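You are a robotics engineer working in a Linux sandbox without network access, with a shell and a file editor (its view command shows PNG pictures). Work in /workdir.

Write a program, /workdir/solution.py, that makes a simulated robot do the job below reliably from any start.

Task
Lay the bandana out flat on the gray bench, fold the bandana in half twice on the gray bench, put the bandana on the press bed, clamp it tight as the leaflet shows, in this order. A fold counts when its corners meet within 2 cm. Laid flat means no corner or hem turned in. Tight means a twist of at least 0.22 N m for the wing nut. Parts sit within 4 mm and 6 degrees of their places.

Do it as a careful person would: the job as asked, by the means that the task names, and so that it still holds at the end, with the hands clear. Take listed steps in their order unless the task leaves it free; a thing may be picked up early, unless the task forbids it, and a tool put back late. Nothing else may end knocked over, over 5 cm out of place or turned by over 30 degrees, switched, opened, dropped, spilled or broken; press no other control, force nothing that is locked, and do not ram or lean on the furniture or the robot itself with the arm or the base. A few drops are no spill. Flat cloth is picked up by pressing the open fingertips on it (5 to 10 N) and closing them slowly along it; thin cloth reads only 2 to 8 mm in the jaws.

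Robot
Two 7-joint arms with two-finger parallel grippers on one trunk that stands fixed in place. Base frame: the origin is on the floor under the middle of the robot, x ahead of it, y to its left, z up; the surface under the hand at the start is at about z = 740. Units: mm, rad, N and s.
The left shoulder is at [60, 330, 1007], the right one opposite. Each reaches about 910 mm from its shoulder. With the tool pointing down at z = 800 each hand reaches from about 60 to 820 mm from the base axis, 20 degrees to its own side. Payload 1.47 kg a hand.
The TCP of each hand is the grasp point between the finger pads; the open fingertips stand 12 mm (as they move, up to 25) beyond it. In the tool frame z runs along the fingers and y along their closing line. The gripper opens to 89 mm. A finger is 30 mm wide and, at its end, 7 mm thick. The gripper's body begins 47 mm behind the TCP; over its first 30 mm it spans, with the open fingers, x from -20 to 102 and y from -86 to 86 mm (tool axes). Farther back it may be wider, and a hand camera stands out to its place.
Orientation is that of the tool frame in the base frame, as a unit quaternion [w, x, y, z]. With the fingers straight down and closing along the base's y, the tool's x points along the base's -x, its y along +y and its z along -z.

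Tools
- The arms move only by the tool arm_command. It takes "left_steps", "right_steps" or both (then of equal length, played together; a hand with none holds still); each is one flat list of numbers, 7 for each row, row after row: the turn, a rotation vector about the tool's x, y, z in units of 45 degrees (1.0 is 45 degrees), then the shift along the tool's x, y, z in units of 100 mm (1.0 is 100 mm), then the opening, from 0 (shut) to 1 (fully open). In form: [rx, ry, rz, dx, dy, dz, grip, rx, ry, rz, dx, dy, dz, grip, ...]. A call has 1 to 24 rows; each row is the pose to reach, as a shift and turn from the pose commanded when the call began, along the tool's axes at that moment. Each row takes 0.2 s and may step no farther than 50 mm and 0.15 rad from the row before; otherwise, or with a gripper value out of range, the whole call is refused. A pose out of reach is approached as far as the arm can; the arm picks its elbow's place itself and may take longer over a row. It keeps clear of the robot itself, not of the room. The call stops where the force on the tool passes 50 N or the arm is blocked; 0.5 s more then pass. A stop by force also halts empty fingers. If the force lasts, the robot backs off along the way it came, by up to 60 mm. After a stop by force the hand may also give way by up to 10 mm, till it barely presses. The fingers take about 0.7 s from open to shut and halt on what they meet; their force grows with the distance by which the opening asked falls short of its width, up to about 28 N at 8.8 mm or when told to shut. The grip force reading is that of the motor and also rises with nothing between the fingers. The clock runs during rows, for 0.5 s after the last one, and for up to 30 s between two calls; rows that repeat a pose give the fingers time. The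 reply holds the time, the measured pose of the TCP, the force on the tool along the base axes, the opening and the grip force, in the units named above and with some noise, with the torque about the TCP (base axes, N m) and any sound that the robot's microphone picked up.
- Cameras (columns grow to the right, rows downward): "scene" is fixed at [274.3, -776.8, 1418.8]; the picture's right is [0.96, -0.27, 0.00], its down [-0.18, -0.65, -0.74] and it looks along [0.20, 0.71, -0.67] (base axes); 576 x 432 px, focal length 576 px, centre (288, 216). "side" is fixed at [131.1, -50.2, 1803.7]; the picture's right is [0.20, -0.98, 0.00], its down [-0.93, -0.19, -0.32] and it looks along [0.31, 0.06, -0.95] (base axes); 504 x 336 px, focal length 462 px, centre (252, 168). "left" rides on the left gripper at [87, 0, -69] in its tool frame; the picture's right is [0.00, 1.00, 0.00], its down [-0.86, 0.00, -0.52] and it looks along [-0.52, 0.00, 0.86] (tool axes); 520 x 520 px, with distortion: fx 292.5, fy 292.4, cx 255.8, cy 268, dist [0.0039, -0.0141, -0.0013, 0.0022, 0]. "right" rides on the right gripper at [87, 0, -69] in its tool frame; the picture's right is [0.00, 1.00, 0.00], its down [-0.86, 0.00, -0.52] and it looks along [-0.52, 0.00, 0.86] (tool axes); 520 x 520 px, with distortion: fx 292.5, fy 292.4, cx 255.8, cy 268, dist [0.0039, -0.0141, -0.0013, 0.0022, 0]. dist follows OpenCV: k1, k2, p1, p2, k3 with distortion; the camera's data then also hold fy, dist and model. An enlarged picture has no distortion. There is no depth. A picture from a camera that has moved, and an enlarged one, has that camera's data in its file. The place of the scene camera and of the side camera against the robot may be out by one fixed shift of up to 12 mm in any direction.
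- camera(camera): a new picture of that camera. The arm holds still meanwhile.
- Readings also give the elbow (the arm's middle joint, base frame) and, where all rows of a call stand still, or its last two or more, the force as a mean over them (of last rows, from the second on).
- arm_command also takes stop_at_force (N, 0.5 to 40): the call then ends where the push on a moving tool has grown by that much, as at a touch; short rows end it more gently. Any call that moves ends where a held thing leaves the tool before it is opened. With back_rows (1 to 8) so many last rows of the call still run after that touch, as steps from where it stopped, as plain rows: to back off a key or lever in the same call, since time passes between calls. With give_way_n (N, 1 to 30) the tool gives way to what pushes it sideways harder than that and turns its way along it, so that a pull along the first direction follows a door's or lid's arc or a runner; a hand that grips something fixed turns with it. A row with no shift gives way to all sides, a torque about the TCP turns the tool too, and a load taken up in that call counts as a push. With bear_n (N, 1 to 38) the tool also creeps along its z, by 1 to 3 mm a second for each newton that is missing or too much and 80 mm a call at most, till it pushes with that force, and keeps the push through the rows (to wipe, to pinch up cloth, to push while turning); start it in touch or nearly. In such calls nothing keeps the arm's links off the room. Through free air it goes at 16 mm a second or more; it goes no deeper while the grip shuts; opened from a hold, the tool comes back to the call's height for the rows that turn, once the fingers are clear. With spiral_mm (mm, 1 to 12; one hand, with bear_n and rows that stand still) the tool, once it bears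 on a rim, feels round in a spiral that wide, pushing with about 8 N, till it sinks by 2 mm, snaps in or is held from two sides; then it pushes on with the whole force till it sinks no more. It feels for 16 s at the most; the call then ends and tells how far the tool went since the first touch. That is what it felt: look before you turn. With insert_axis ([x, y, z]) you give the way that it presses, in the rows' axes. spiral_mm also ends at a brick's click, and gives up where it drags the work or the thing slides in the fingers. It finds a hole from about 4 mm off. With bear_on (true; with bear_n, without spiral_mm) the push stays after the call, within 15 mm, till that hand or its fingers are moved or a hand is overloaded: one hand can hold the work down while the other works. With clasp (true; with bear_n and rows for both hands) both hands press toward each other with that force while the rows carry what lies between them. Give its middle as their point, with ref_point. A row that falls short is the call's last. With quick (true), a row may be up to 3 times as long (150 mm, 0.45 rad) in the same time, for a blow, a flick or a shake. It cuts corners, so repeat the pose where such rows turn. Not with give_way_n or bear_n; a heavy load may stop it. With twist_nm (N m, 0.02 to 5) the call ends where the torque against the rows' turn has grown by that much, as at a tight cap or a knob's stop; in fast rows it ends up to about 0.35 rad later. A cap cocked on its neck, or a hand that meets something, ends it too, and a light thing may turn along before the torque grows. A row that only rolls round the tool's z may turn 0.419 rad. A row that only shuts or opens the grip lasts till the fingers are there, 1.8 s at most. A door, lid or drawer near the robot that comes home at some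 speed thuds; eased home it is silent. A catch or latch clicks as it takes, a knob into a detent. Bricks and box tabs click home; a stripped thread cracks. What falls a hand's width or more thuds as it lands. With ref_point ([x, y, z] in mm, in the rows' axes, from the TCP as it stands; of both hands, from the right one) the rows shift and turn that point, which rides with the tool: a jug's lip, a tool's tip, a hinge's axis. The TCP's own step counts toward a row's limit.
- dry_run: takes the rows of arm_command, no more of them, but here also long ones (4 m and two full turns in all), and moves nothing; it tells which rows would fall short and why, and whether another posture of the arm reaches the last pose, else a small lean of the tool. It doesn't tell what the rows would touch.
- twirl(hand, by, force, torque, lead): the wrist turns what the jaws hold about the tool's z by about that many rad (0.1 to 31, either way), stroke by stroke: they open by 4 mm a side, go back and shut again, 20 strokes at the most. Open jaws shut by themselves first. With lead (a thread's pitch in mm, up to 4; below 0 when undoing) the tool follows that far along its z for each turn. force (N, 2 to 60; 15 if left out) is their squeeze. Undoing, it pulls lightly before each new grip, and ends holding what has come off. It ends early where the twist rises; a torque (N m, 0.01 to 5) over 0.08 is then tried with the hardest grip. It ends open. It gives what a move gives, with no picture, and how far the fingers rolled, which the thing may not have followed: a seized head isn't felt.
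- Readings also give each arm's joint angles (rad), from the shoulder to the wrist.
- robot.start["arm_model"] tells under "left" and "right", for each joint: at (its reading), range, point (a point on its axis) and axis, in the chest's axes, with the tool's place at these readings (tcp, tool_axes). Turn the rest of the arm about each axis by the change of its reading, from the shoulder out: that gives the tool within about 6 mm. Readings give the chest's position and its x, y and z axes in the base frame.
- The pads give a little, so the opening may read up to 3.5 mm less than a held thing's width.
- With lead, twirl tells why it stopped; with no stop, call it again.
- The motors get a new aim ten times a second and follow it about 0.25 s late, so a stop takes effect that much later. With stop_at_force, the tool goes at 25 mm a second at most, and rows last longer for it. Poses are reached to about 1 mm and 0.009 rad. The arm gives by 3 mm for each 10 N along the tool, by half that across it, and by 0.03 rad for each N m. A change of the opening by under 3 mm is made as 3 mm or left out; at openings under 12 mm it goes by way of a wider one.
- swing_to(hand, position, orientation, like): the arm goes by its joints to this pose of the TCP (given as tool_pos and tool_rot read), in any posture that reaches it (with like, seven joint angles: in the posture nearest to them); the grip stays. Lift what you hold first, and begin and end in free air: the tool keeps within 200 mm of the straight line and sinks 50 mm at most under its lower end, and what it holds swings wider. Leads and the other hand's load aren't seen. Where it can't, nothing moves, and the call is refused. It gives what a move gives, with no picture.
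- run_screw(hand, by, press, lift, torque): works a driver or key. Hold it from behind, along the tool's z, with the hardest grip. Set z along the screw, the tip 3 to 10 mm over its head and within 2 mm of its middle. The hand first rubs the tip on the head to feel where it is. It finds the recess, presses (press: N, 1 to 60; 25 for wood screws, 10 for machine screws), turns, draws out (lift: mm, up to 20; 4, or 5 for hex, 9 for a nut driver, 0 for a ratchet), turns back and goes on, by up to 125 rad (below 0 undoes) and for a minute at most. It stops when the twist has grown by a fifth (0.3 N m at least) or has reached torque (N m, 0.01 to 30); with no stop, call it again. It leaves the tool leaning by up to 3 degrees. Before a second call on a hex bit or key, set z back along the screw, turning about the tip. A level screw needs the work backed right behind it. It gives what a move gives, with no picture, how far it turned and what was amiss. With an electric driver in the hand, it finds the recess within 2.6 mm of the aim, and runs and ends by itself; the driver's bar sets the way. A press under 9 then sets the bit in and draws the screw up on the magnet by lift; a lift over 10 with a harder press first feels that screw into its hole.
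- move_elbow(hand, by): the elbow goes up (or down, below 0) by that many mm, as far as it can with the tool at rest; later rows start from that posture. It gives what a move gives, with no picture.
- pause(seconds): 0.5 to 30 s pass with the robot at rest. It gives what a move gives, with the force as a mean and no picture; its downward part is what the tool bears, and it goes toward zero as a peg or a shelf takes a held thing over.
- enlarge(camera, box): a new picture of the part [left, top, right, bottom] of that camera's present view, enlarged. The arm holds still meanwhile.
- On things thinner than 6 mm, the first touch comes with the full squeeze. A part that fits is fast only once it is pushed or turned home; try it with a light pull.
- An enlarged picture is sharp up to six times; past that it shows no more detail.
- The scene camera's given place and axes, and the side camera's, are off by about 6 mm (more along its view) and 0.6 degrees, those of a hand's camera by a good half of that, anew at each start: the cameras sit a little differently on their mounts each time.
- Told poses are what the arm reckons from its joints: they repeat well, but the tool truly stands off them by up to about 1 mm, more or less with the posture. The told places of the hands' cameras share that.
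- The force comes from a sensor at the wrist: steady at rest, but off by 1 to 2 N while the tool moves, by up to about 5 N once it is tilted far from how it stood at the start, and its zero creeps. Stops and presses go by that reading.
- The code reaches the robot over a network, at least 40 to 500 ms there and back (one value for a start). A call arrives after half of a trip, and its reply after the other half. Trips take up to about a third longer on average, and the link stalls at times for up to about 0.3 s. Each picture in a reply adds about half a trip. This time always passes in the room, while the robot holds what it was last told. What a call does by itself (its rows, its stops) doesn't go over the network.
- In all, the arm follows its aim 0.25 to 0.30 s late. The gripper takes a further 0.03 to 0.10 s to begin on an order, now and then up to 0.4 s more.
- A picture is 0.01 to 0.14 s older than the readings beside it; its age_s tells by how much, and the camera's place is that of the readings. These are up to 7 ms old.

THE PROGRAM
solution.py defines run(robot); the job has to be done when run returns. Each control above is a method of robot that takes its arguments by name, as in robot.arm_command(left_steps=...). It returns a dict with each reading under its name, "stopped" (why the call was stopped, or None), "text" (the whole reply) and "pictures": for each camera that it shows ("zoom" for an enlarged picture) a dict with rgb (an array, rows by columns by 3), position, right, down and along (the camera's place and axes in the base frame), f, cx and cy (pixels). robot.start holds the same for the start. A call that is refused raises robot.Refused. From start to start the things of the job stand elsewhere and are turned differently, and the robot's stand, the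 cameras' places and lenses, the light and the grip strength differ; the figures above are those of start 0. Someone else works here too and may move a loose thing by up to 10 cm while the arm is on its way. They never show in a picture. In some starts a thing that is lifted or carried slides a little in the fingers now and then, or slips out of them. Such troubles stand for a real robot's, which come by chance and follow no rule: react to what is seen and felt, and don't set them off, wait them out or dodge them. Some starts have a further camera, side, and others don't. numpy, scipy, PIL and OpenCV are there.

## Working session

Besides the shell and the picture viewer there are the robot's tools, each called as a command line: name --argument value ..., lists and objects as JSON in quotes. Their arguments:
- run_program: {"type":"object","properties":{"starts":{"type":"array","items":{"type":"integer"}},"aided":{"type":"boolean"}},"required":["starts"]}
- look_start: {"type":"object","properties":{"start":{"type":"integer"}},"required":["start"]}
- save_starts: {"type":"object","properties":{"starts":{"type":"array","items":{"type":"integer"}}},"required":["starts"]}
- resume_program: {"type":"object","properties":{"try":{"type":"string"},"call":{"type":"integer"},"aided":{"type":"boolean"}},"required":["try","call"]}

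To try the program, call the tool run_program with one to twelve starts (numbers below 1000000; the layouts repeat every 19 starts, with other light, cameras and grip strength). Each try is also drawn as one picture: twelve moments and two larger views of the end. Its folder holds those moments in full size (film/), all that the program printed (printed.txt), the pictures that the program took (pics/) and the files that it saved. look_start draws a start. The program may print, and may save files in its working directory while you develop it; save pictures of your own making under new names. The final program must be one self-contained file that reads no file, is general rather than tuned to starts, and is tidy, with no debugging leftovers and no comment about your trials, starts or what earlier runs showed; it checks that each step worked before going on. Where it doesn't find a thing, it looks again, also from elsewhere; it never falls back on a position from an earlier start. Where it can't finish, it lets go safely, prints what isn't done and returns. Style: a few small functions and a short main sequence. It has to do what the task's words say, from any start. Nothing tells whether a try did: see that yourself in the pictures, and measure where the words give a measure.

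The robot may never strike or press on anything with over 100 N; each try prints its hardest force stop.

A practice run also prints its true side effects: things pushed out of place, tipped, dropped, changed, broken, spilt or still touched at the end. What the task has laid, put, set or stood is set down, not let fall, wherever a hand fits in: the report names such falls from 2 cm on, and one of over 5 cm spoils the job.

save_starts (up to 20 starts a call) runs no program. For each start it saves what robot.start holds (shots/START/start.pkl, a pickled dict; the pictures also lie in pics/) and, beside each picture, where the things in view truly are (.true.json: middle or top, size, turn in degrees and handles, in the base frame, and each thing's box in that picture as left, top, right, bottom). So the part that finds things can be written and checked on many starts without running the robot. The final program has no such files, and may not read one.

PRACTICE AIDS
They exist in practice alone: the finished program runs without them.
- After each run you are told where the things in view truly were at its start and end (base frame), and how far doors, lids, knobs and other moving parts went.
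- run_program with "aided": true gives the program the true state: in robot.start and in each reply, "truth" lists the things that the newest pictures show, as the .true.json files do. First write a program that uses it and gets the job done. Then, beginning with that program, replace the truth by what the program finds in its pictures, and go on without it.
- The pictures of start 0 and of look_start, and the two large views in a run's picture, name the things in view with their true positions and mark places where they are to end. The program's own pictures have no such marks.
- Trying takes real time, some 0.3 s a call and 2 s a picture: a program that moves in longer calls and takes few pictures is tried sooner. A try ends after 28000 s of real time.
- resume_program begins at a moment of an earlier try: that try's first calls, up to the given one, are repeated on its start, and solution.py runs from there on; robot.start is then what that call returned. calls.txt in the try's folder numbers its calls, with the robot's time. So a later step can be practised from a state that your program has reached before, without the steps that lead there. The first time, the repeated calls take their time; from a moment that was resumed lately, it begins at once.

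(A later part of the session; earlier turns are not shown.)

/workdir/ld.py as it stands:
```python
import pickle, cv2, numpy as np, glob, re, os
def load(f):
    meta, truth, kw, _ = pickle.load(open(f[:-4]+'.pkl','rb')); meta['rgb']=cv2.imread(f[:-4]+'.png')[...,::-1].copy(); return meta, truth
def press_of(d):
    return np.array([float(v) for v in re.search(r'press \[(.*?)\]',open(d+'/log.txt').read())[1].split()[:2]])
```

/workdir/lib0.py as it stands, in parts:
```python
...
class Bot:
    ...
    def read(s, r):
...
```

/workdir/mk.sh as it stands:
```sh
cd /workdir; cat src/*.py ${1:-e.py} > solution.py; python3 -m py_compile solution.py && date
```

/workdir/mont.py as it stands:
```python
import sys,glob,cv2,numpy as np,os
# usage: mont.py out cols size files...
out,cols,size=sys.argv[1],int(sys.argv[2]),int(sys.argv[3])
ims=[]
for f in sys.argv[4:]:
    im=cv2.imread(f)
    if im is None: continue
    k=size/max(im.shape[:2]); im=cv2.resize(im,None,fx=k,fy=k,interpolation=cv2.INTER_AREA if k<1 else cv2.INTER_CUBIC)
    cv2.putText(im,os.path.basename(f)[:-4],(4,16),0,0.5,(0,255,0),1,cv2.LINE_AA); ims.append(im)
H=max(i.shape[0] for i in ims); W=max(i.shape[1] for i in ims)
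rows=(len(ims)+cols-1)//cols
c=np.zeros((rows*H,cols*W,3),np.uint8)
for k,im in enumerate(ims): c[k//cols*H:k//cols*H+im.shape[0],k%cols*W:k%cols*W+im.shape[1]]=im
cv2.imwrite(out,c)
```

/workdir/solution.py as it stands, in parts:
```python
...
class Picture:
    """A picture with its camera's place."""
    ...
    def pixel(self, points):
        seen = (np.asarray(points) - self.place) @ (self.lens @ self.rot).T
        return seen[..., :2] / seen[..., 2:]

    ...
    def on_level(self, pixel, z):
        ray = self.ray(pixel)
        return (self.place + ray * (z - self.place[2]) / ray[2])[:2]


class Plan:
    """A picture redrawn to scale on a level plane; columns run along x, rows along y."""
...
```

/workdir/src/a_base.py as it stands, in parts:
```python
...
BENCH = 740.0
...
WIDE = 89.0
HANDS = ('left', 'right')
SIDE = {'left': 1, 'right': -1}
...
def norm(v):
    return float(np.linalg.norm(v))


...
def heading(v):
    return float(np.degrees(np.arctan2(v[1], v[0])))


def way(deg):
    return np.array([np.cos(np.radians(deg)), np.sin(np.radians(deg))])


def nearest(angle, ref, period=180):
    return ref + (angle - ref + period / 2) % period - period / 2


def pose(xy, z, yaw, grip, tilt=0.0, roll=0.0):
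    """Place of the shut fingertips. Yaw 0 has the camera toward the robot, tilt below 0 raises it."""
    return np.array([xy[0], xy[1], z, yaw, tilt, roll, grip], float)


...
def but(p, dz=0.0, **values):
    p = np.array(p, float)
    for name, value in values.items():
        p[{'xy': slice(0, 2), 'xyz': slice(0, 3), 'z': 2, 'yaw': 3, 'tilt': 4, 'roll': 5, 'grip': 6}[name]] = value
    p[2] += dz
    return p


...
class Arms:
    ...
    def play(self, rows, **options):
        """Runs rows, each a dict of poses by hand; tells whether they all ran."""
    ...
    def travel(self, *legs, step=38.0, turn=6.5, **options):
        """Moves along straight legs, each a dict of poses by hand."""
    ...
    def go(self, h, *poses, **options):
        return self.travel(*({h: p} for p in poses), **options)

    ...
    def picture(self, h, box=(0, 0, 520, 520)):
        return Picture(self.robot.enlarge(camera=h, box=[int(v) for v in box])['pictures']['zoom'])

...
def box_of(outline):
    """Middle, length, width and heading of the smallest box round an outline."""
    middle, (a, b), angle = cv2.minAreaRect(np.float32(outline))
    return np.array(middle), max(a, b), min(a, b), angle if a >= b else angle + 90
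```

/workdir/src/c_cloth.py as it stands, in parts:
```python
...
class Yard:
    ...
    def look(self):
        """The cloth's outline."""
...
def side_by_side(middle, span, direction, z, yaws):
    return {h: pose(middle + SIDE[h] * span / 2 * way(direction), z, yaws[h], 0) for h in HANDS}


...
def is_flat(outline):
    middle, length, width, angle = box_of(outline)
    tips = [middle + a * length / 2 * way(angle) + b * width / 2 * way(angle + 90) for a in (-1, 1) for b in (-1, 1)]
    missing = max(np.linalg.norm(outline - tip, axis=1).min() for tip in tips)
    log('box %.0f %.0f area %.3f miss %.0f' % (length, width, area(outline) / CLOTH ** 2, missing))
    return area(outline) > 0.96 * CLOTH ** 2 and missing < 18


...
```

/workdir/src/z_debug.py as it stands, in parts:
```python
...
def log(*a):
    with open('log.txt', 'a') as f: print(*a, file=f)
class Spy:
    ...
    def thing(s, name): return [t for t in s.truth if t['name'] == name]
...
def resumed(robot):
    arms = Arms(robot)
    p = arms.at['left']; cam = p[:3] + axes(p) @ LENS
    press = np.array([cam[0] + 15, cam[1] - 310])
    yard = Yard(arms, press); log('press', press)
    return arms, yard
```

resume_program --try "011_start5" --call 66

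```text
start 5: the program ran to its end; ended at 250 s after 27 calls; force stops 0; side effects: none; picture: runs/014_start5/film.png
truly, at the start (base frame, mm): bandana middle [513.0, 151.0, 763.0], its own corners [[399.0, 208.0, 751.0], [509.0, 167.0, 741.0], [604.0, 75.0, 741.0], [489.0, 162.0, 788.0]], 19% lying open; gray bench top [618.0, 140.0, 740.0], turned -90.0 degrees; press bed top [433.0, -185.0, 756.0], turned -90.0 degrees; diamond resist plate middle [439.0, 441.0, 770.0], turned -88.0 degrees; pressure puck middle [316.0, 377.0, 757.0], turned -88.0 degrees; clamp bar middle [434.0, 576.0, 762.0], turned -88.0 degrees; stop collar middle [351.0, 508.0, 757.0], turned -88.0 degrees; steel washer middle [526.0, 384.0, 757.0], turned -88.0 degrees; stop collar middle [521.0, 514.0, 757.0], turned -88.0 degrees; steel washer middle [586.0, 386.0, 757.0], turned -88.0 degrees; wing nut middle [245.0, 367.0, 748.0], turned 103.0 degrees; wing nut middle [635.0, 418.0, 750.0], turned -99.0 degrees; press parts board middle [437.0, 476.0, 750.0], turned -88.0 degrees; shibori press middle [433.0, -185.0, 782.0], turned -90.0 degrees; press leaflet middle [768.0, 194.0, 873.0], turned -86.0 degrees
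truly, at the end (base frame, mm): bandana middle [413.0, 111.0, 742.0], its own corners [[587.0, 167.0, 752.0], [571.0, 156.0, 747.0], [259.0, 206.0, 741.0], [285.0, 202.0, 743.0]], 48% lying open; gray bench top [618.0, 140.0, 740.0], turned -90.0 degrees; press bed top [433.0, -185.0, 756.0], turned -90.0 degrees; diamond resist plate middle [439.0, 441.0, 770.0], turned -88.0 degrees; pressure puck middle [316.0, 377.0, 757.0], turned -88.0 degrees; clamp bar middle [434.0, 576.0, 762.0], turned -88.0 degrees; stop collar middle [351.0, 508.0, 757.0], turned -88.0 degrees; steel washer middle [526.0, 384.0, 757.0], turned -88.0 degrees; stop collar middle [521.0, 514.0, 757.0], turned -88.0 degrees; steel washer middle [586.0, 386.0, 757.0], turned -88.0 degrees; wing nut middle [245.0, 367.0, 748.0], turned 103.0 degrees; wing nut middle [635.0, 418.0, 750.0], turned -99.0 degrees; press leaflet middle [768.0, 194.0, 873.0], turned -85.0 degrees; shibori press middle [433.0, -185.0, 782.0], turned -90.0 degrees; press parts board middle [437.0, 476.0, 750.0], turned -88.0 degrees
```

resume_program --try "011_start1" --call 64

```text
start 1: the program ran to its end; ended at 228 s after 27 calls; force stops 1, the hardest at 50 N; side effects: bandana is still touched; picture: runs/015_start1/film.png
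truly, at the start (base frame, mm): bandana middle [399.0, 95.0, 760.0], its own corners [[308.0, 144.0, 742.0], [394.0, 98.0, 741.0], [501.0, 36.0, 741.0], [353.0, 109.0, 770.0]], 18% lying open; gray bench top [618.0, 90.0, 740.0], turned -90.0 degrees; press bed top [433.0, -235.0, 756.0], turned -90.0 degrees; diamond resist plate middle [433.0, 380.0, 770.0], turned -90.0 degrees; pressure puck middle [308.0, 320.0, 757.0], turned -90.0 degrees; clamp bar middle [433.0, 515.0, 762.0], turned -90.0 degrees; stop collar middle [348.0, 450.0, 757.0], turned -90.0 degrees; steel washer middle [518.0, 320.0, 757.0], turned -90.0 degrees; stop collar middle [518.0, 450.0, 757.0], turned -90.0 degrees; steel washer middle [578.0, 320.0, 757.0], turned -90.0 degrees; wing nut middle [255.0, 393.0, 756.0], turned 98.0 degrees; wing nut middle [672.0, 339.0, 748.0], turned 33.0 degrees; press parts board middle [433.0, 415.0, 750.0], turned -90.0 degrees; shibori press middle [433.0, -235.0, 782.0], turned -90.0 degrees; press leaflet middle [747.0, 51.0, 873.0], turned -89.0 degrees
truly, at the end (base frame, mm): bandana middle [436.0, 66.0, 751.0], its own corners [[283.0, 131.0, 743.0], [544.0, 132.0, 748.0], [550.0, 109.0, 741.0], [273.0, 126.0, 750.0]], 40% lying open; gray bench top [618.0, 90.0, 740.0], turned -90.0 degrees; press bed top [433.0, -235.0, 756.0], turned -90.0 degrees; diamond resist plate middle [433.0, 380.0, 770.0], turned -90.0 degrees; pressure puck middle [308.0, 320.0, 757.0], turned -90.0 degrees; clamp bar middle [433.0, 515.0, 762.0], turned -90.0 degrees; stop collar middle [348.0, 450.0, 757.0], turned -90.0 degrees; steel washer middle [518.0, 320.0, 757.0], turned -90.0 degrees; stop collar middle [518.0, 450.0, 757.0], turned -90.0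 degrees; steel washer middle [578.0, 320.0, 757.0], turned -90.0 degrees; wing nut middle [255.0, 393.0, 756.0], turned 98.0 degrees; wing nut middle [672.0, 339.0, 748.0], turned 33.0 degrees; press leaflet middle [764.0, 55.0, 873.0], turned -87.0 degrees; shibori press middle [433.0, -235.0, 782.0], turned -90.0 degrees; press parts board middle [433.0, 415.0, 750.0], turned -90.0 degrees
```

```bash
cd /workdir; grep -hE "RESULT|lifted|Error|Trouble" runs/014*/log.txt runs/015*/log.txt | cut -c1-150; python3 mont.py v/a.png 6 280 $(ls runs/014*/p0*.png | sed -n '3,8p') $(ls runs/015*/p0*.png | sed -n '3,8p')
```

```text
RESULT (60, 10, 16, 4) 0 {'left': 2.7, 'right': 2.4}
lifted {'left': 2.4, 'right': 2.4}
RESULT (48, 10, 16, 4) -100 {'left': 1.9, 'right': 2.7}
lifted {'left': 1.9, 'right': 2.7}
RESULT (60, 12, 10, 8) 100 {'left': 40.0, 'right': 39.2}
lifted {'left': 0.0, 'right': 0.0}
RESULT (48, 10, 16, 4) 0 {'left': 2.0, 'right': 2.0}
lifted {'left': 2.0, 'right': 2.0}
RESULT (60, 12, 10, 8) -100 {'left': 49.5, 'right': 48.4}
lifted {'left': 0.0, 'right': 0.0}
RESULT (60, 10, 16, 0) 100 {'left': 11.7, 'right': 2.3}
lifted {'left': 11.7, 'right': 2.3}
```

View /workdir/v/a.png

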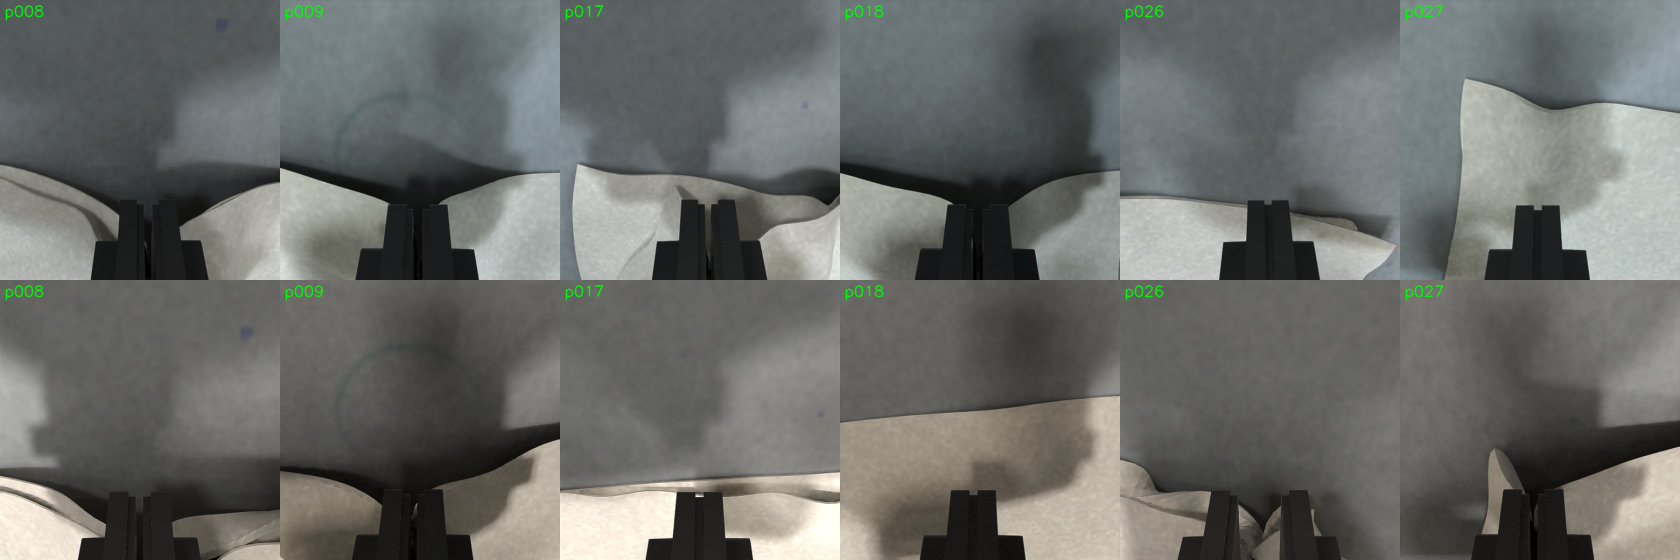

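```bash
cd /workdir && grep -hE "stop|Stop" runs/014*/log.txt runs/015*/log.txt | grep bear | cut -c1-420 | head -3
cat >> src/z_debug.py <<'E'
def corner_log(tag, spy):
    t = spy.thing('bandana')
    if t:
        c = np.array(t[0]['own_corners']); d = np.linalg.norm(c[:, None] - c[None], axis=2)
        log('CORNERS', tag, np.int32(c).tolist(), 'd01 %.0f d23 %.0f d03 %.0f d12 %.0f max %.0f top %.0f' % (d[0, 1], d[2, 3], d[0, 3], d[1, 2], d.max(), t[0]['top_z']))
E
cat > e.py <<'E'
def fold2(yard, outline, o=56, lap=10, shove=14):
    arms = yard.arms
    middle, length, width, angle = box_of(outline); along = way(nearest(angle, 0)); out = np.array([-along[1], along[0]])
    side = (outline[abs((outline - middle) @ along) < 35] - middle) @ out
    ends = (outline[abs((outline - middle) @ out) < 55] - middle) @ along
    middle = middle + along * (np.median(ends[ends > 0]) + np.median(ends[ends < 0])) / 2
    g = {'left': pose(middle + out * (np.median(side[side > 0]) + 15 - lap), BENCH, nearest(heading(out), 270), o),
         'right': pose(middle + out * (np.median(side[side < 0]) + 8), BENCH, nearest(heading(out), -270), o)}
    arms.travel({h: but(p, z=BENCH + 110) for h, p in g.items()}, {h: but(p, z=BENCH + 18) for h, p in g.items()})
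    arms.travel({h: but(p, z=BENCH + 1) for h, p in g.items()}, stop_at_force=8)
    a = {h: but(g[h], z=arms.at[h][2]) for h in HANDS}
    rows = [{**a, 'left': but(a['left'], xy=a['left'][:2] - k * shove * out)} for k in (0, 0, 0.33, 0.67, 1, 1)]
    rows += [{h: but(p, grip=o * k) for h, p in rows[-1].items()} for k in np.linspace(1, 0, 7)]
    arms.play(rows, bear_n=6)
    log('RESULT', arms.width)
    span = norm(arms.at['left'][:2] - arms.at['right'][:2])
    def at(x, z, lean, grip=0.0):
        poses = side_by_side(yard.middle + [x, 0], span, 90, BENCH + z, {h: 270 * SIDE[h] for h in HANDS})
        return {h: but(poses[h], grip=grip, roll=lean * np.sign(way(poses[h][3] - 90)[0])) for h in HANDS}
    arms.travel({h: but(arms.at[h], z=BENCH + 190, grip=0) for h in HANDS}, at(-150, 185, 0), step=25)
    log('held', arms.width)
    for h in HANDS: arms.picture(h, (106, 100, 406, 400))
    corner_log('hang', arms.robot)
    arms.travel(at(-150, 170, 10), at(-150, 155, 20), at(-130, 138, 25), at(-35, 50, 25), at(30, 18, 25), at(60, 9, 25), step=28)
    arms.picture('left'); corner_log('down', arms.robot)
    arms.travel(at(60, 9, 25, 24), at(60, 9, 25, 24), at(60, 9, 25, 24), at(90, 65, 25, 24), at(90, 130, 0, 24), step=28)
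def job(robot):
    arms, yard = resumed(robot)
    outline = yard.look(); corner_log('before', robot)
    fold2(yard, outline)
    outline = yard.look(); corner_log('after', robot); is_flat(outline)
    middle = box_of(outline)[0]
    arms.go('left', pose(middle + [-60, 90], BENCH + 90, 300, WIDE, 5)); arms.picture('left', (106, 20, 406, 320))
E
./mk.sh
```

```text
24 arm_c 247.9 258s {'bear_n': 6} l[531.0, 203.2, 765.8] F[-1.1, -0.2, 2.1] T-0.01 w40.0 q[2.4 1.2] r[532.4, 45.4, 765.7] F[0.2, 0.0, 1.4] T0.0 w39.2 q[0.2 2.4] stopped in row 9 (left hand): the held thing left the tool; the commanded pose is now the measured one
15 arm_c 210.8 120s {'bear_n': 6} l[326.5, 155.5, 764.5] F[-0.9, -0.7, 4.0] T-0.02 w49.5 q[1.3 1.7] r[334.7, -4.1, 764.8] F[0.1, -0.5, 2.1] T-0.01 w48.4 q[0.4 2.5] stops so far: 1, the hardest at 50 N | stopped in row 8 (left hand): the force on the tool passed its limit at 50 N (the readings are from after the stop); the commanded pose is now the measured one
20 arm_c 216.4 146s {'bear_n': 3} l[326.1, 152.6, 762.6] F[0.0, 0.1, 0.1] T-0.01 w64.0 q[1.6 1.9] r[335.0, -4.0, 762.2] F[0.4, -0.1, 0.1] T0.0 w64.0 q[0.4 2.6] stops so far: 1, the hardest at 50 N
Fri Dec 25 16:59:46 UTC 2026
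```

resume_program --try "011_start5" --call 66 --aided true

```text
start 5: the program ran to its end; ended at 229 s after 17 calls; force stops 0; side effects: none; picture: runs/016_start5/film.png
truly, at the start (base frame, mm): bandana middle [513.0, 151.0, 763.0], its own corners [[399.0, 208.0, 751.0], [509.0, 167.0, 741.0], [604.0, 75.0, 741.0], [489.0, 162.0, 788.0]], 19% lying open; gray bench top [618.0, 140.0, 740.0], turned -90.0 degrees; press bed top [433.0, -185.0, 756.0], turned -90.0 degrees; diamond resist plate middle [439.0, 441.0, 770.0], turned -88.0 degrees; pressure puck middle [316.0, 377.0, 757.0], turned -88.0 degrees; clamp bar middle [434.0, 576.0, 762.0], turned -88.0 degrees; stop collar middle [351.0, 508.0, 757.0], turned -88.0 degrees; steel washer middle [526.0, 384.0, 757.0], turned -88.0 degrees; stop collar middle [521.0, 514.0, 757.0], turned -88.0 degrees; steel washer middle [586.0, 386.0, 757.0], turned -88.0 degrees; wing nut middle [245.0, 367.0, 748.0], turned 103.0 degrees; wing nut middle [635.0, 418.0, 750.0], turned -99.0 degrees; press parts board middle [437.0, 476.0, 750.0], turned -88.0 degrees; shibori press middle [433.0, -185.0, 782.0], turned -90.0 degrees; press leaflet middle [768.0, 194.0, 873.0], turned -86.0 degrees
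truly, at the end (base frame, mm): bandana middle [429.0, 130.0, 745.0], its own corners [[354.0, 203.0, 741.0], [363.0, 186.0, 742.0], [347.0, 213.0, 741.0], [374.0, 227.0, 741.0]], 26% lying open; gray bench top [618.0, 140.0, 740.0], turned -90.0 degrees; press bed top [433.0, -185.0, 756.0], turned -90.0 degrees; diamond resist plate middle [439.0, 441.0, 770.0], turned -88.0 degrees; pressure puck middle [316.0, 377.0, 757.0], turned -88.0 degrees; clamp bar middle [434.0, 576.0, 762.0], turned -88.0 degrees; stop collar middle [351.0, 508.0, 757.0], turned -88.0 degrees; steel washer middle [526.0, 384.0, 757.0], turned -88.0 degrees; stop collar middle [521.0, 514.0, 757.0], turned -88.0 degrees; steel washer middle [586.0, 386.0, 757.0], turned -88.0 degrees; wing nut middle [245.0, 367.0, 748.0], turned 103.0 degrees; wing nut middle [635.0, 418.0, 750.0], turned -99.0 degrees; shibori press middle [433.0, -185.0, 782.0], turned -90.0 degrees; press parts board middle [437.0, 476.0, 750.0], turned -88.0 degrees; press leaflet middle [768.0, 194.0, 873.0], turned -85.0 degrees
```

resume_program --try "011_start1" --call 64 --aided true

```text
start 1: the program ran to its end; ended at 215 s after 17 calls; force stops 0; side effects: none; picture: runs/017_start1/film.png
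truly, at the start (base frame, mm): bandana middle [399.0, 95.0, 760.0], its own corners [[308.0, 144.0, 742.0], [394.0, 98.0, 741.0], [501.0, 36.0, 741.0], [353.0, 109.0, 770.0]], 18% lying open; gray bench top [618.0, 90.0, 740.0], turned -90.0 degrees; press bed top [433.0, -235.0, 756.0], turned -90.0 degrees; diamond resist plate middle [433.0, 380.0, 770.0], turned -90.0 degrees; pressure puck middle [308.0, 320.0, 757.0], turned -90.0 degrees; clamp bar middle [433.0, 515.0, 762.0], turned -90.0 degrees; stop collar middle [348.0, 450.0, 757.0], turned -90.0 degrees; steel washer middle [518.0, 320.0, 757.0], turned -90.0 degrees; stop collar middle [518.0, 450.0, 757.0], turned -90.0 degrees; steel washer middle [578.0, 320.0, 757.0], turned -90.0 degrees; wing nut middle [255.0, 393.0, 756.0], turned 98.0 degrees; wing nut middle [672.0, 339.0, 748.0], turned 33.0 degrees; press parts board middle [433.0, 415.0, 750.0], turned -90.0 degrees; shibori press middle [433.0, -235.0, 782.0], turned -90.0 degrees; press leaflet middle [747.0, 51.0, 873.0], turned -89.0 degrees
truly, at the end (base frame, mm): bandana middle [429.0, 72.0, 745.0], its own corners [[360.0, 164.0, 744.0], [363.0, 138.0, 741.0], [376.0, 168.0, 741.0], [343.0, 153.0, 749.0]], 27% lying open; gray bench top [618.0, 90.0, 740.0], turned -90.0 degrees; press bed top [433.0, -235.0, 756.0], turned -90.0 degrees; diamond resist plate middle [433.0, 380.0, 770.0], turned -90.0 degrees; pressure puck middle [308.0, 320.0, 757.0], turned -90.0 degrees; clamp bar middle [433.0, 515.0, 762.0], turned -90.0 degrees; stop collar middle [348.0, 450.0, 757.0], turned -90.0 degrees; steel washer middle [518.0, 320.0, 757.0], turned -90.0 degrees; stop collar middle [518.0, 450.0, 757.0], turned -90.0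 degrees; steel washer middle [578.0, 320.0, 757.0], turned -90.0 degrees; wing nut middle [255.0, 393.0, 756.0], turned 98.0 degrees; wing nut middle [672.0, 339.0, 748.0], turned 33.0 degrees; shibori press middle [433.0, -235.0, 782.0], turned -90.0 degrees; press parts board middle [433.0, 415.0, 750.0], turned -90.0 degrees; press leaflet middle [764.0, 55.0, 873.0], turned -87.0 degrees
```

```bash
cd /workdir; grep -hE "RESULT|held|CORN|Error|Trouble" runs/016*/log.txt runs/017*/log.txt | cut -c1-190; python3 mont.py v/a.png 5 330 $(ls runs/016*/p0*.png | sed -n '3,5p;7,8p') $(ls runs/017*/p0*.png | sed -n '3,5p;7,8p')
```

```text
CORNERS before [[597, 203, 754], [583, 191, 749], [260, 202, 741], [263, 206, 741]] d01 19 d23 5 d03 334 d12 323 max 337 top 754
RESULT {'left': 2.7, 'right': 3.2}
held {'left': 2.7, 'right': 2.4}
CORNERS hang [[314, 201, 778], [314, 190, 786], [266, 212, 791], [262, 222, 821]] d01 14 d23 32 d03 71 d12 53 max 71 top 944
CORNERS down [[356, 203, 741], [364, 186, 742], [349, 213, 741], [379, 227, 741]] d01 19 d23 33 d03 33 d12 31 max 44 top 771
CORNERS after [[354, 203, 741], [363, 186, 742], [347, 213, 741], [374, 227, 741]] d01 19 d23 30 d03 31 d12 31 max 42 top 771
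CORNERS before [[261, 158, 745], [590, 153, 750], [569, 113, 741], [253, 152, 749]] d01 329 d23 318 d03 11 d12 46 max 337 top 760
RESULT {'left': 2.3, 'right': 12.1}
held {'left': 2.3, 'right': 12.1}
CORNERS hang [[263, 166, 794], [299, 141, 789], [269, 144, 798], [255, 151, 778]] d01 44 d23 25 d03 23 d12 31 max 46 top 949
CORNERS down [[360, 163, 744], [364, 138, 741], [376, 168, 741], [343, 153, 748]] d01 25 d23 37 d03 20 d12 32 max 37 top 774
CORNERS after [[360, 164, 744], [363, 138, 741], [376, 168, 741], [343, 153, 749]] d01 26 d23 37 d03 21 d12 33 max 37 top 767
```

View /workdir/v/a.png

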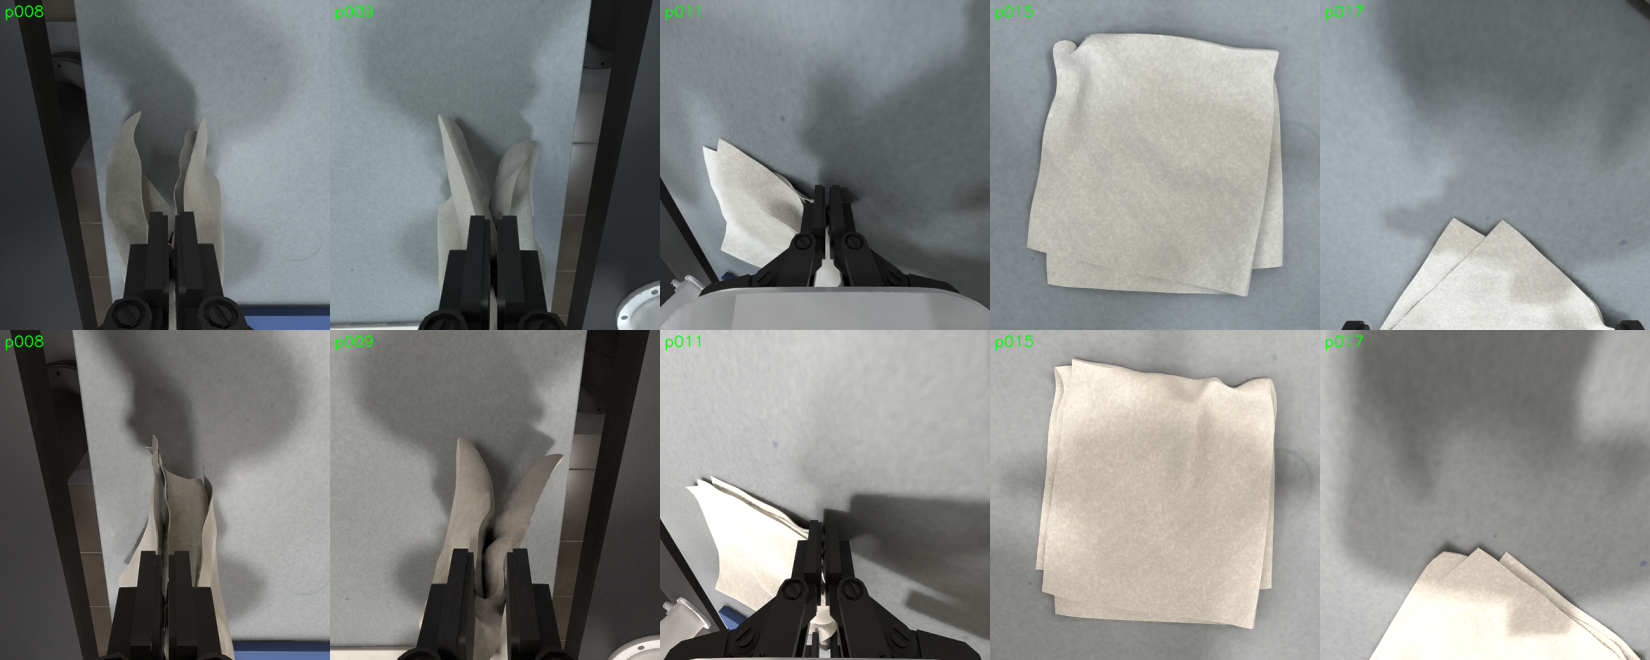

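```bash
cd /workdir; python3 mont.py v/a.png 3 520 runs/013_start1/p018.png runs/012_start5/p009.png runs/017_start1/p015.png; python3 -c "
from ld import *
for f in ['runs/013_start1/p018.png','runs/012_start5/p009.png']:
    m,t=load(f); print(m['f'], m['position'])"; python3 -c "import mujoco" 2>&1 | tail -1
```

```text
782.7 [552.6 390.1 890.1]
777.6 [355.5 439.4 889.7]
```

View /workdir/v/a.png

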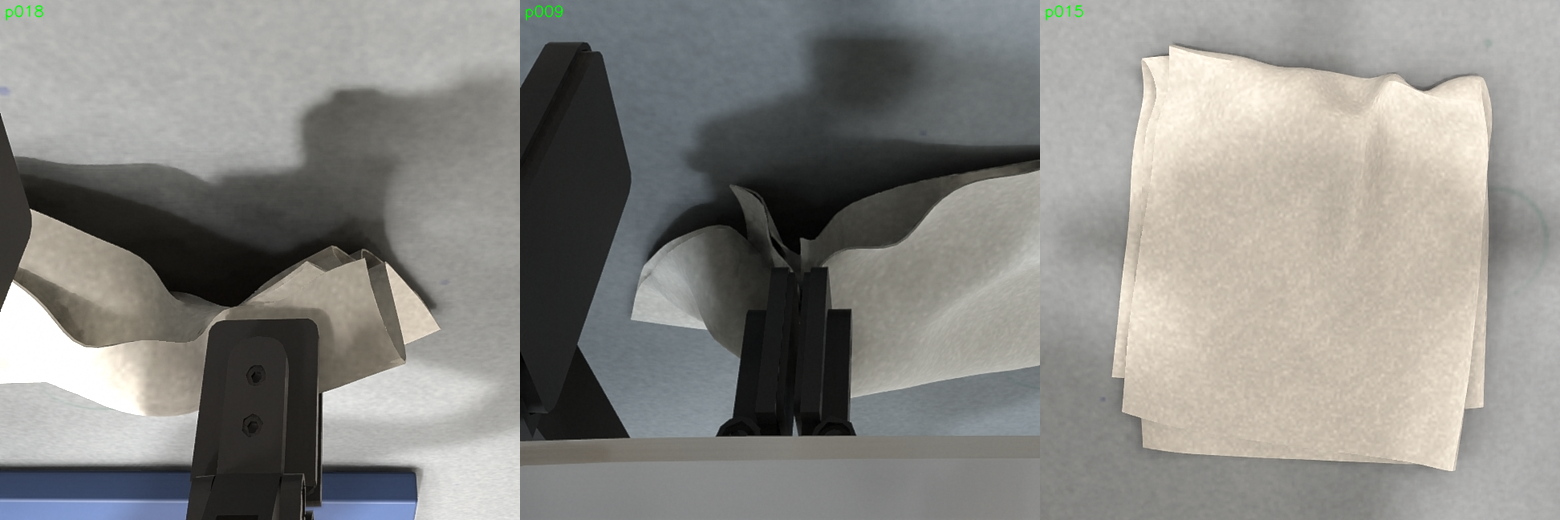

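```bash
cd /workdir; cat > t1.py <<'E'
exec(open('solution.py').read())
from ld import *
import sys
out=[]
for f in sys.argv[1:]:
    m,t=load(f); P=Picture(m); c=np.array([x for x in t if x['name']=='bandana'][0]['own_corners']); b=[x for x in t if x['name']=='bandana'][0]
    print(f,np.int32(c).tolist())
    pl=Plan(P,b['centre'][:2],(185,125),BENCH+3,1.5)
    g=np.log(pl.rgb.mean(2)+3); hp=cv2.GaussianBlur(g,(0,0),1.2)-cv2.GaussianBlur(g,(0,0),6)
    im=np.dstack([np.clip(128+hp*3000,0,255)]*3).astype(np.uint8)
    for k,p in enumerate(c):
        q=(P.on_level(P.pixel(p),pl.z)-pl.origin)*pl.scale; cv2.circle(im,tuple(np.int32(q)),3,(0,0,255),-1)
    out.append(im)
while len(out)%3: out.append(out[0]*0)
cv2.imwrite('v/a.png',np.vstack([np.hstack(out[i:i+3]) for i in range(0,len(out),3)]))
E
python3 t1.py runs/011_start5/p068.png runs/011_start1/p066.png runs/011_start16/p102.png runs/011_start0/p107.png runs/016_start5/p015.png runs/017_start1/p015.png; for s in 0 11 16; do grep -B1 -E "box 3.. (3|1[67])" runs/011_start$s/log.txt | tail -5 | cut -c1-120; done
```

```text
runs/011_start5/p068.png [[597, 203, 754], [583, 191, 749], [260, 202, 741], [263, 206, 741]]
runs/011_start1/p066.png [[261, 158, 745], [590, 153, 750], [569, 113, 741], [253, 152, 749]]
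runs/011_start16/p102.png [[257, 153, 743], [261, 155, 743], [595, 152, 743], [589, 154, 742]]
runs/011_start0/p107.png [[254, 58, 741], [262, 61, 742], [597, 56, 744], [586, 52, 742]]
runs/016_start5/p015.png [[354, 203, 741], [363, 186, 742], [347, 213, 741], [374, 227, 741]]
runs/017_start1/p015.png [[360, 164, 744], [363, 138, 741], [376, 168, 741], [343, 153, 749]]
98 pic l [[244, -178, 741], [251, 152, 741], [584, 152, 748], [575, -173, 741]] 0.97 748.0
box 336 332 area 0.984 miss 13
--
107 pic l [[254, 58, 741], [262, 61, 742], [597, 56, 744], [586, 52, 742]] 0.5 753.0
box 340 170 area 0.507 miss 9
112 pic l [[654, 181, 744], [323, 173, 741], [335, -137, 741], [618, -117, 741]] 0.91 765.0
box 340 334 area 0.939 miss 35
--
121 pic l [[673, 103, 755], [344, 101, 741], [365, 96, 744], [667, 98, 744]] 0.49 763.0
box 337 175 area 0.503 miss 16
93 pic l [[260, -84, 741], [258, 240, 741], [589, 239, 741], [586, -87, 741]] 0.95 755.0
box 333 331 area 0.970 miss 9
--
102 pic l [[257, 153, 743], [261, 155, 743], [595, 152, 743], [589, 154, 742]] 0.52 748.0
box 338 171 area 0.507 miss 9
```

View /workdir/v/a.png

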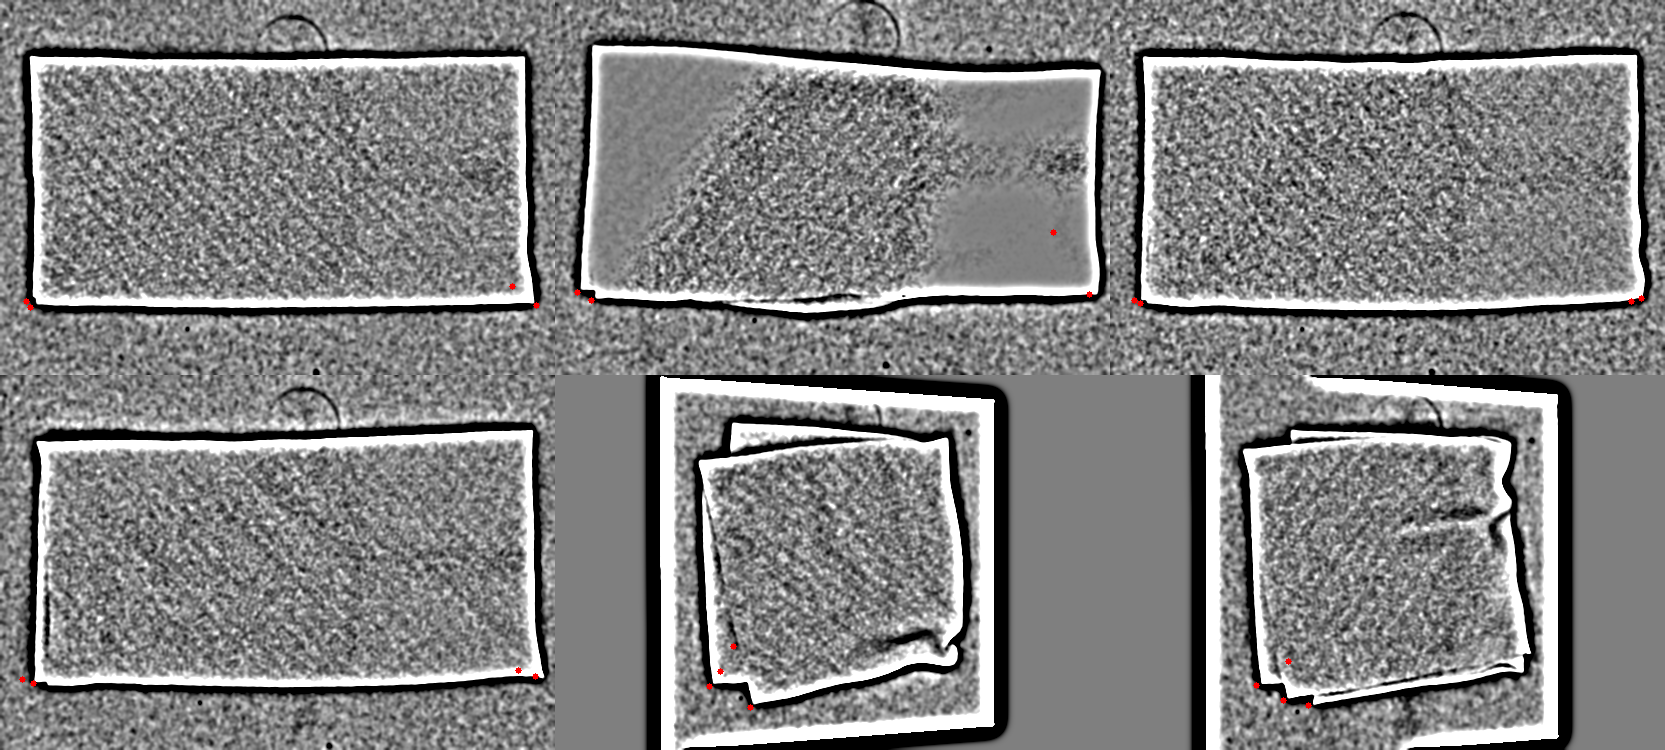

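```bash
cd /workdir; cat > e.py <<'E'
def fold2(yard, outline, o=50, lap=18, shove=14, tilt=12, inset=6, rtilt=10):
    arms = yard.arms
    middle, length, width, angle = box_of(outline); along = way(nearest(angle, 0)); out = np.array([-along[1], along[0]])
    side = (outline[abs((outline - middle) @ along) < 35] - middle) @ out
    ends = (outline[abs((outline - middle) @ out) < 55] - middle) @ along
    middle = middle + along * (np.median(ends[ends > 0]) + np.median(ends[ends < 0])) / 2
    g = {'left': pose(middle + out * (np.median(side[side > 0]) + 15 - lap), BENCH, nearest(heading(out), 270), o, -5),
         'right': pose(middle + out * (np.median(side[side < 0]) + 15 + inset), BENCH, nearest(heading(out), -270), o, rtilt)}
    lift = lambda p: 15 * abs(np.sin(np.radians(p[4])))
    arms.travel({h: but(p, z=BENCH + 110) for h, p in g.items()}, {h: but(p, z=BENCH + 18) for h, p in g.items()})
    arms.travel({h: but(p, z=BENCH + lift(p)) for h, p in g.items()}, stop_at_force=8)
    a = {h: but(g[h], z=arms.at[h][2]) for h in HANDS}
    arms.play([{**a, 'left': but(a['left'], xy=a['left'][:2] - k * shove * out)} for k in (0, 0, 0.25, 0.5, 0.75, 1, 1)], bear_n=4)
    arms.picture('left', (156, 150, 356, 350))
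    a = {h: arms.at[h].copy() for h in HANDS}
    rows = [but(a['left'], tilt=t, dz=lift([0, 0, 0, 0, t]) - lift(a['left']) - 0.5) for t in np.linspace(-5, tilt, 6)]
    arms.play([{**a, 'left': p} for p in rows], bear_n=4)
    arms.picture('left', (156, 150, 356, 350))
    a = {h: arms.at[h].copy() for h in HANDS}
    arms.play([{h: but(p, grip=o * k) for h, p in a.items()} for k in np.linspace(1, 0, 7)], bear_n=5)
    log('RESULT', arms.width)
    span = norm(arms.at['left'][:2] - arms.at['right'][:2])
    def at(x, z, lean, grip=0.0):
        poses = side_by_side(yard.middle + [x, 0], span, 90, BENCH + z, {h: 270 * SIDE[h] for h in HANDS})
        return {h: but(poses[h], grip=grip, tilt=a[h][4], roll=lean * np.sign(way(poses[h][3] - 90)[0])) for h in HANDS}
    arms.travel({h: but(arms.at[h], z=BENCH + 190, grip=0) for h in HANDS}, at(-150, 185, 0), step=25)
    log('held', arms.width)
    arms.picture('left', (106, 100, 406, 400))
    corner_log('hang', arms.robot)
    arms.travel(at(-150, 170, 10), at(-150, 155, 20), at(-130, 138, 25), at(-35, 50, 25), at(30, 18, 25), at(60, 12, 25), step=28)
    arms.travel(at(60, 12, 25, 24), at(60, 12, 25, 24), at(60, 12, 25, 24), at(90, 65, 25, 24), at(90, 130, 0, 24), step=28)
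def job(robot):
    arms, yard = resumed(robot)
    outline = yard.look(); corner_log('before', robot)
    fold2(yard, outline)
    outline = yard.look(); corner_log('after', robot); is_flat(outline)
    middle = box_of(outline)[0]
    arms.go('left', pose(middle + [-40, 130], BENCH + 40, 290, WIDE, 25)); arms.picture('left', (106, 20, 406, 320))
E
./mk.sh
```

```text
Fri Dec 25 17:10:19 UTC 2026
```

resume_program --try "011_start5" --call 66 --aided true

```text
start 5: the program ran to its end; ended at 236 s after 19 calls; force stops 0; side effects: none; picture: runs/018_start5/film.png
truly, at the start (base frame, mm): bandana middle [513.0, 151.0, 763.0], its own corners [[399.0, 208.0, 751.0], [509.0, 167.0, 741.0], [604.0, 75.0, 741.0], [489.0, 162.0, 788.0]], 19% lying open; gray bench top [618.0, 140.0, 740.0], turned -90.0 degrees; press bed top [433.0, -185.0, 756.0], turned -90.0 degrees; diamond resist plate middle [439.0, 441.0, 770.0], turned -88.0 degrees; pressure puck middle [316.0, 377.0, 757.0], turned -88.0 degrees; clamp bar middle [434.0, 576.0, 762.0], turned -88.0 degrees; stop collar middle [351.0, 508.0, 757.0], turned -88.0 degrees; steel washer middle [526.0, 384.0, 757.0], turned -88.0 degrees; stop collar middle [521.0, 514.0, 757.0], turned -88.0 degrees; steel washer middle [586.0, 386.0, 757.0], turned -88.0 degrees; wing nut middle [245.0, 367.0, 748.0], turned 103.0 degrees; wing nut middle [635.0, 418.0, 750.0], turned -99.0 degrees; press parts board middle [437.0, 476.0, 750.0], turned -88.0 degrees; shibori press middle [433.0, -185.0, 782.0], turned -90.0 degrees; press leaflet middle [768.0, 194.0, 873.0], turned -86.0 degrees
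truly, at the end (base frame, mm): bandana middle [416.0, 108.0, 749.0], its own corners [[343.0, 184.0, 741.0], [340.0, 118.0, 748.0], [302.0, 132.0, 741.0], [341.0, 189.0, 741.0]], 27% lying open; gray bench top [618.0, 140.0, 740.0], turned -90.0 degrees; press bed top [433.0, -185.0, 756.0], turned -90.0 degrees; diamond resist plate middle [439.0, 441.0, 770.0], turned -88.0 degrees; pressure puck middle [316.0, 377.0, 757.0], turned -88.0 degrees; clamp bar middle [434.0, 576.0, 762.0], turned -88.0 degrees; stop collar middle [351.0, 508.0, 757.0], turned -88.0 degrees; steel washer middle [526.0, 384.0, 757.0], turned -88.0 degrees; stop collar middle [521.0, 514.0, 757.0], turned -88.0 degrees; steel washer middle [586.0, 386.0, 757.0], turned -88.0 degrees; wing nut middle [245.0, 367.0, 748.0], turned 103.0 degrees; wing nut middle [635.0, 418.0, 750.0], turned -99.0 degrees; shibori press middle [433.0, -185.0, 782.0], turned -90.0 degrees; press parts board middle [437.0, 476.0, 750.0], turned -88.0 degrees; press leaflet middle [768.0, 194.0, 873.0], turned -85.0 degrees
```

resume_program --try "011_start16" --call 100 --aided true

```text
start 16: the program ran to its end; ended at 351 s after 19 calls; force stops 0; side effects: none; picture: runs/019_start16/film.png
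truly, at the start (base frame, mm): bandana middle [492.0, 99.0, 761.0], its own corners [[387.0, 153.0, 741.0], [484.0, 126.0, 741.0], [546.0, -10.0, 745.0], [455.0, 128.0, 765.0]], 19% lying open; gray bench top [618.0, 90.0, 740.0], turned -90.0 degrees; press bed top [433.0, -235.0, 756.0], turned -90.0 degrees; diamond resist plate middle [445.0, 413.0, 770.0], turned -85.0 degrees; pressure puck middle [326.0, 342.0, 757.0], turned -85.0 degrees; clamp bar middle [433.0, 548.0, 762.0], turned -85.0 degrees; stop collar middle [354.0, 475.0, 757.0], turned -85.0 degrees; steel washer middle [535.0, 361.0, 757.0], turned -85.0 degrees; stop collar middle [524.0, 490.0, 757.0], turned -85.0 degrees; steel washer middle [595.0, 366.0, 757.0], turned -85.0 degrees; wing nut middle [253.0, 373.0, 750.0], turned 104.0 degrees; wing nut middle [696.0, 446.0, 748.0], turned 151.0 degrees; press parts board middle [442.0, 448.0, 750.0], turned -85.0 degrees; shibori press middle [433.0, -235.0, 782.0], turned -90.0 degrees; press leaflet middle [737.0, -10.0, 873.0], turned -92.0 degrees
truly, at the end (base frame, mm): bandana middle [407.0, 51.0, 751.0], its own corners [[313.0, 117.0, 741.0], [325.0, 125.0, 741.0], [329.0, 93.0, 741.0], [316.0, 104.0, 741.0]], 22% lying open; gray bench top [618.0, 90.0, 740.0], turned -90.0 degrees; press bed top [433.0, -235.0, 756.0], turned -90.0 degrees; diamond resist plate middle [445.0, 413.0, 770.0], turned -85.0 degrees; pressure puck middle [326.0, 342.0, 757.0], turned -85.0 degrees; clamp bar middle [433.0, 548.0, 762.0], turned -85.0 degrees; stop collar middle [354.0, 475.0, 757.0], turned -85.0 degrees; steel washer middle [535.0, 361.0, 757.0], turned -85.0 degrees; stop collar middle [524.0, 490.0, 757.0], turned -85.0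 degrees; steel washer middle [595.0, 366.0, 757.0], turned -85.0 degrees; wing nut middle [253.0, 373.0, 750.0], turned 104.0 degrees; wing nut middle [696.0, 446.0, 748.0], turned 151.0 degrees; shibori press middle [433.0, -235.0, 782.0], turned -90.0 degrees; press parts board middle [442.0, 448.0, 750.0], turned -85.0 degrees; press leaflet middle [737.0, -10.0, 873.0], turned -92.0 degrees
```

```bash
cd /workdir; grep -hE "RESULT|held|CORN|Error|Trouble|stopped" runs/018*/log.txt runs/019*/log.txt | cut -c1-190; python3 mont.py v/a.png 5 330 $(ls runs/018*/p0*.png | sed -n '3,5p;7,8p') $(ls runs/019*/p0*.png | sed -n '3,5p;7,8p')
```

```text
CORNERS before [[597, 203, 754], [583, 191, 749], [260, 202, 741], [263, 206, 741]] d01 19 d23 5 d03 334 d12 323 max 337 top 754
RESULT {'left': 1.9, 'right': 3.2}
held {'left': 1.9, 'right': 3.2}
CORNERS hang [[307, 196, 772], [298, 125, 750], [297, 129, 741], [284, 193, 775]] d01 75 d23 74 d03 23 d12 10 max 75 top 939
CORNERS after [[343, 184, 741], [340, 118, 748], [302, 132, 741], [341, 189, 741]] d01 66 d23 69 d03 5 d12 41 max 71 top 782
CORNERS before [[257, 153, 743], [261, 155, 743], [595, 152, 743], [589, 154, 742]] d01 4 d23 6 d03 332 d12 334 max 338 top 748
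RESULT {'left': 0.0, 'right': 3.2}
held {'left': 0.0, 'right': 3.2}
CORNERS hang [[275, 69, 741], [245, 95, 746], [265, 49, 741], [272, 61, 741]] d01 40 d23 14 d03 9 d12 50 max 50 top 939
CORNERS after [[313, 117, 741], [325, 125, 741], [329, 93, 741], [316, 104, 741]] d01 14 d23 17 d03 13 d12 32 max 32 top 771
```

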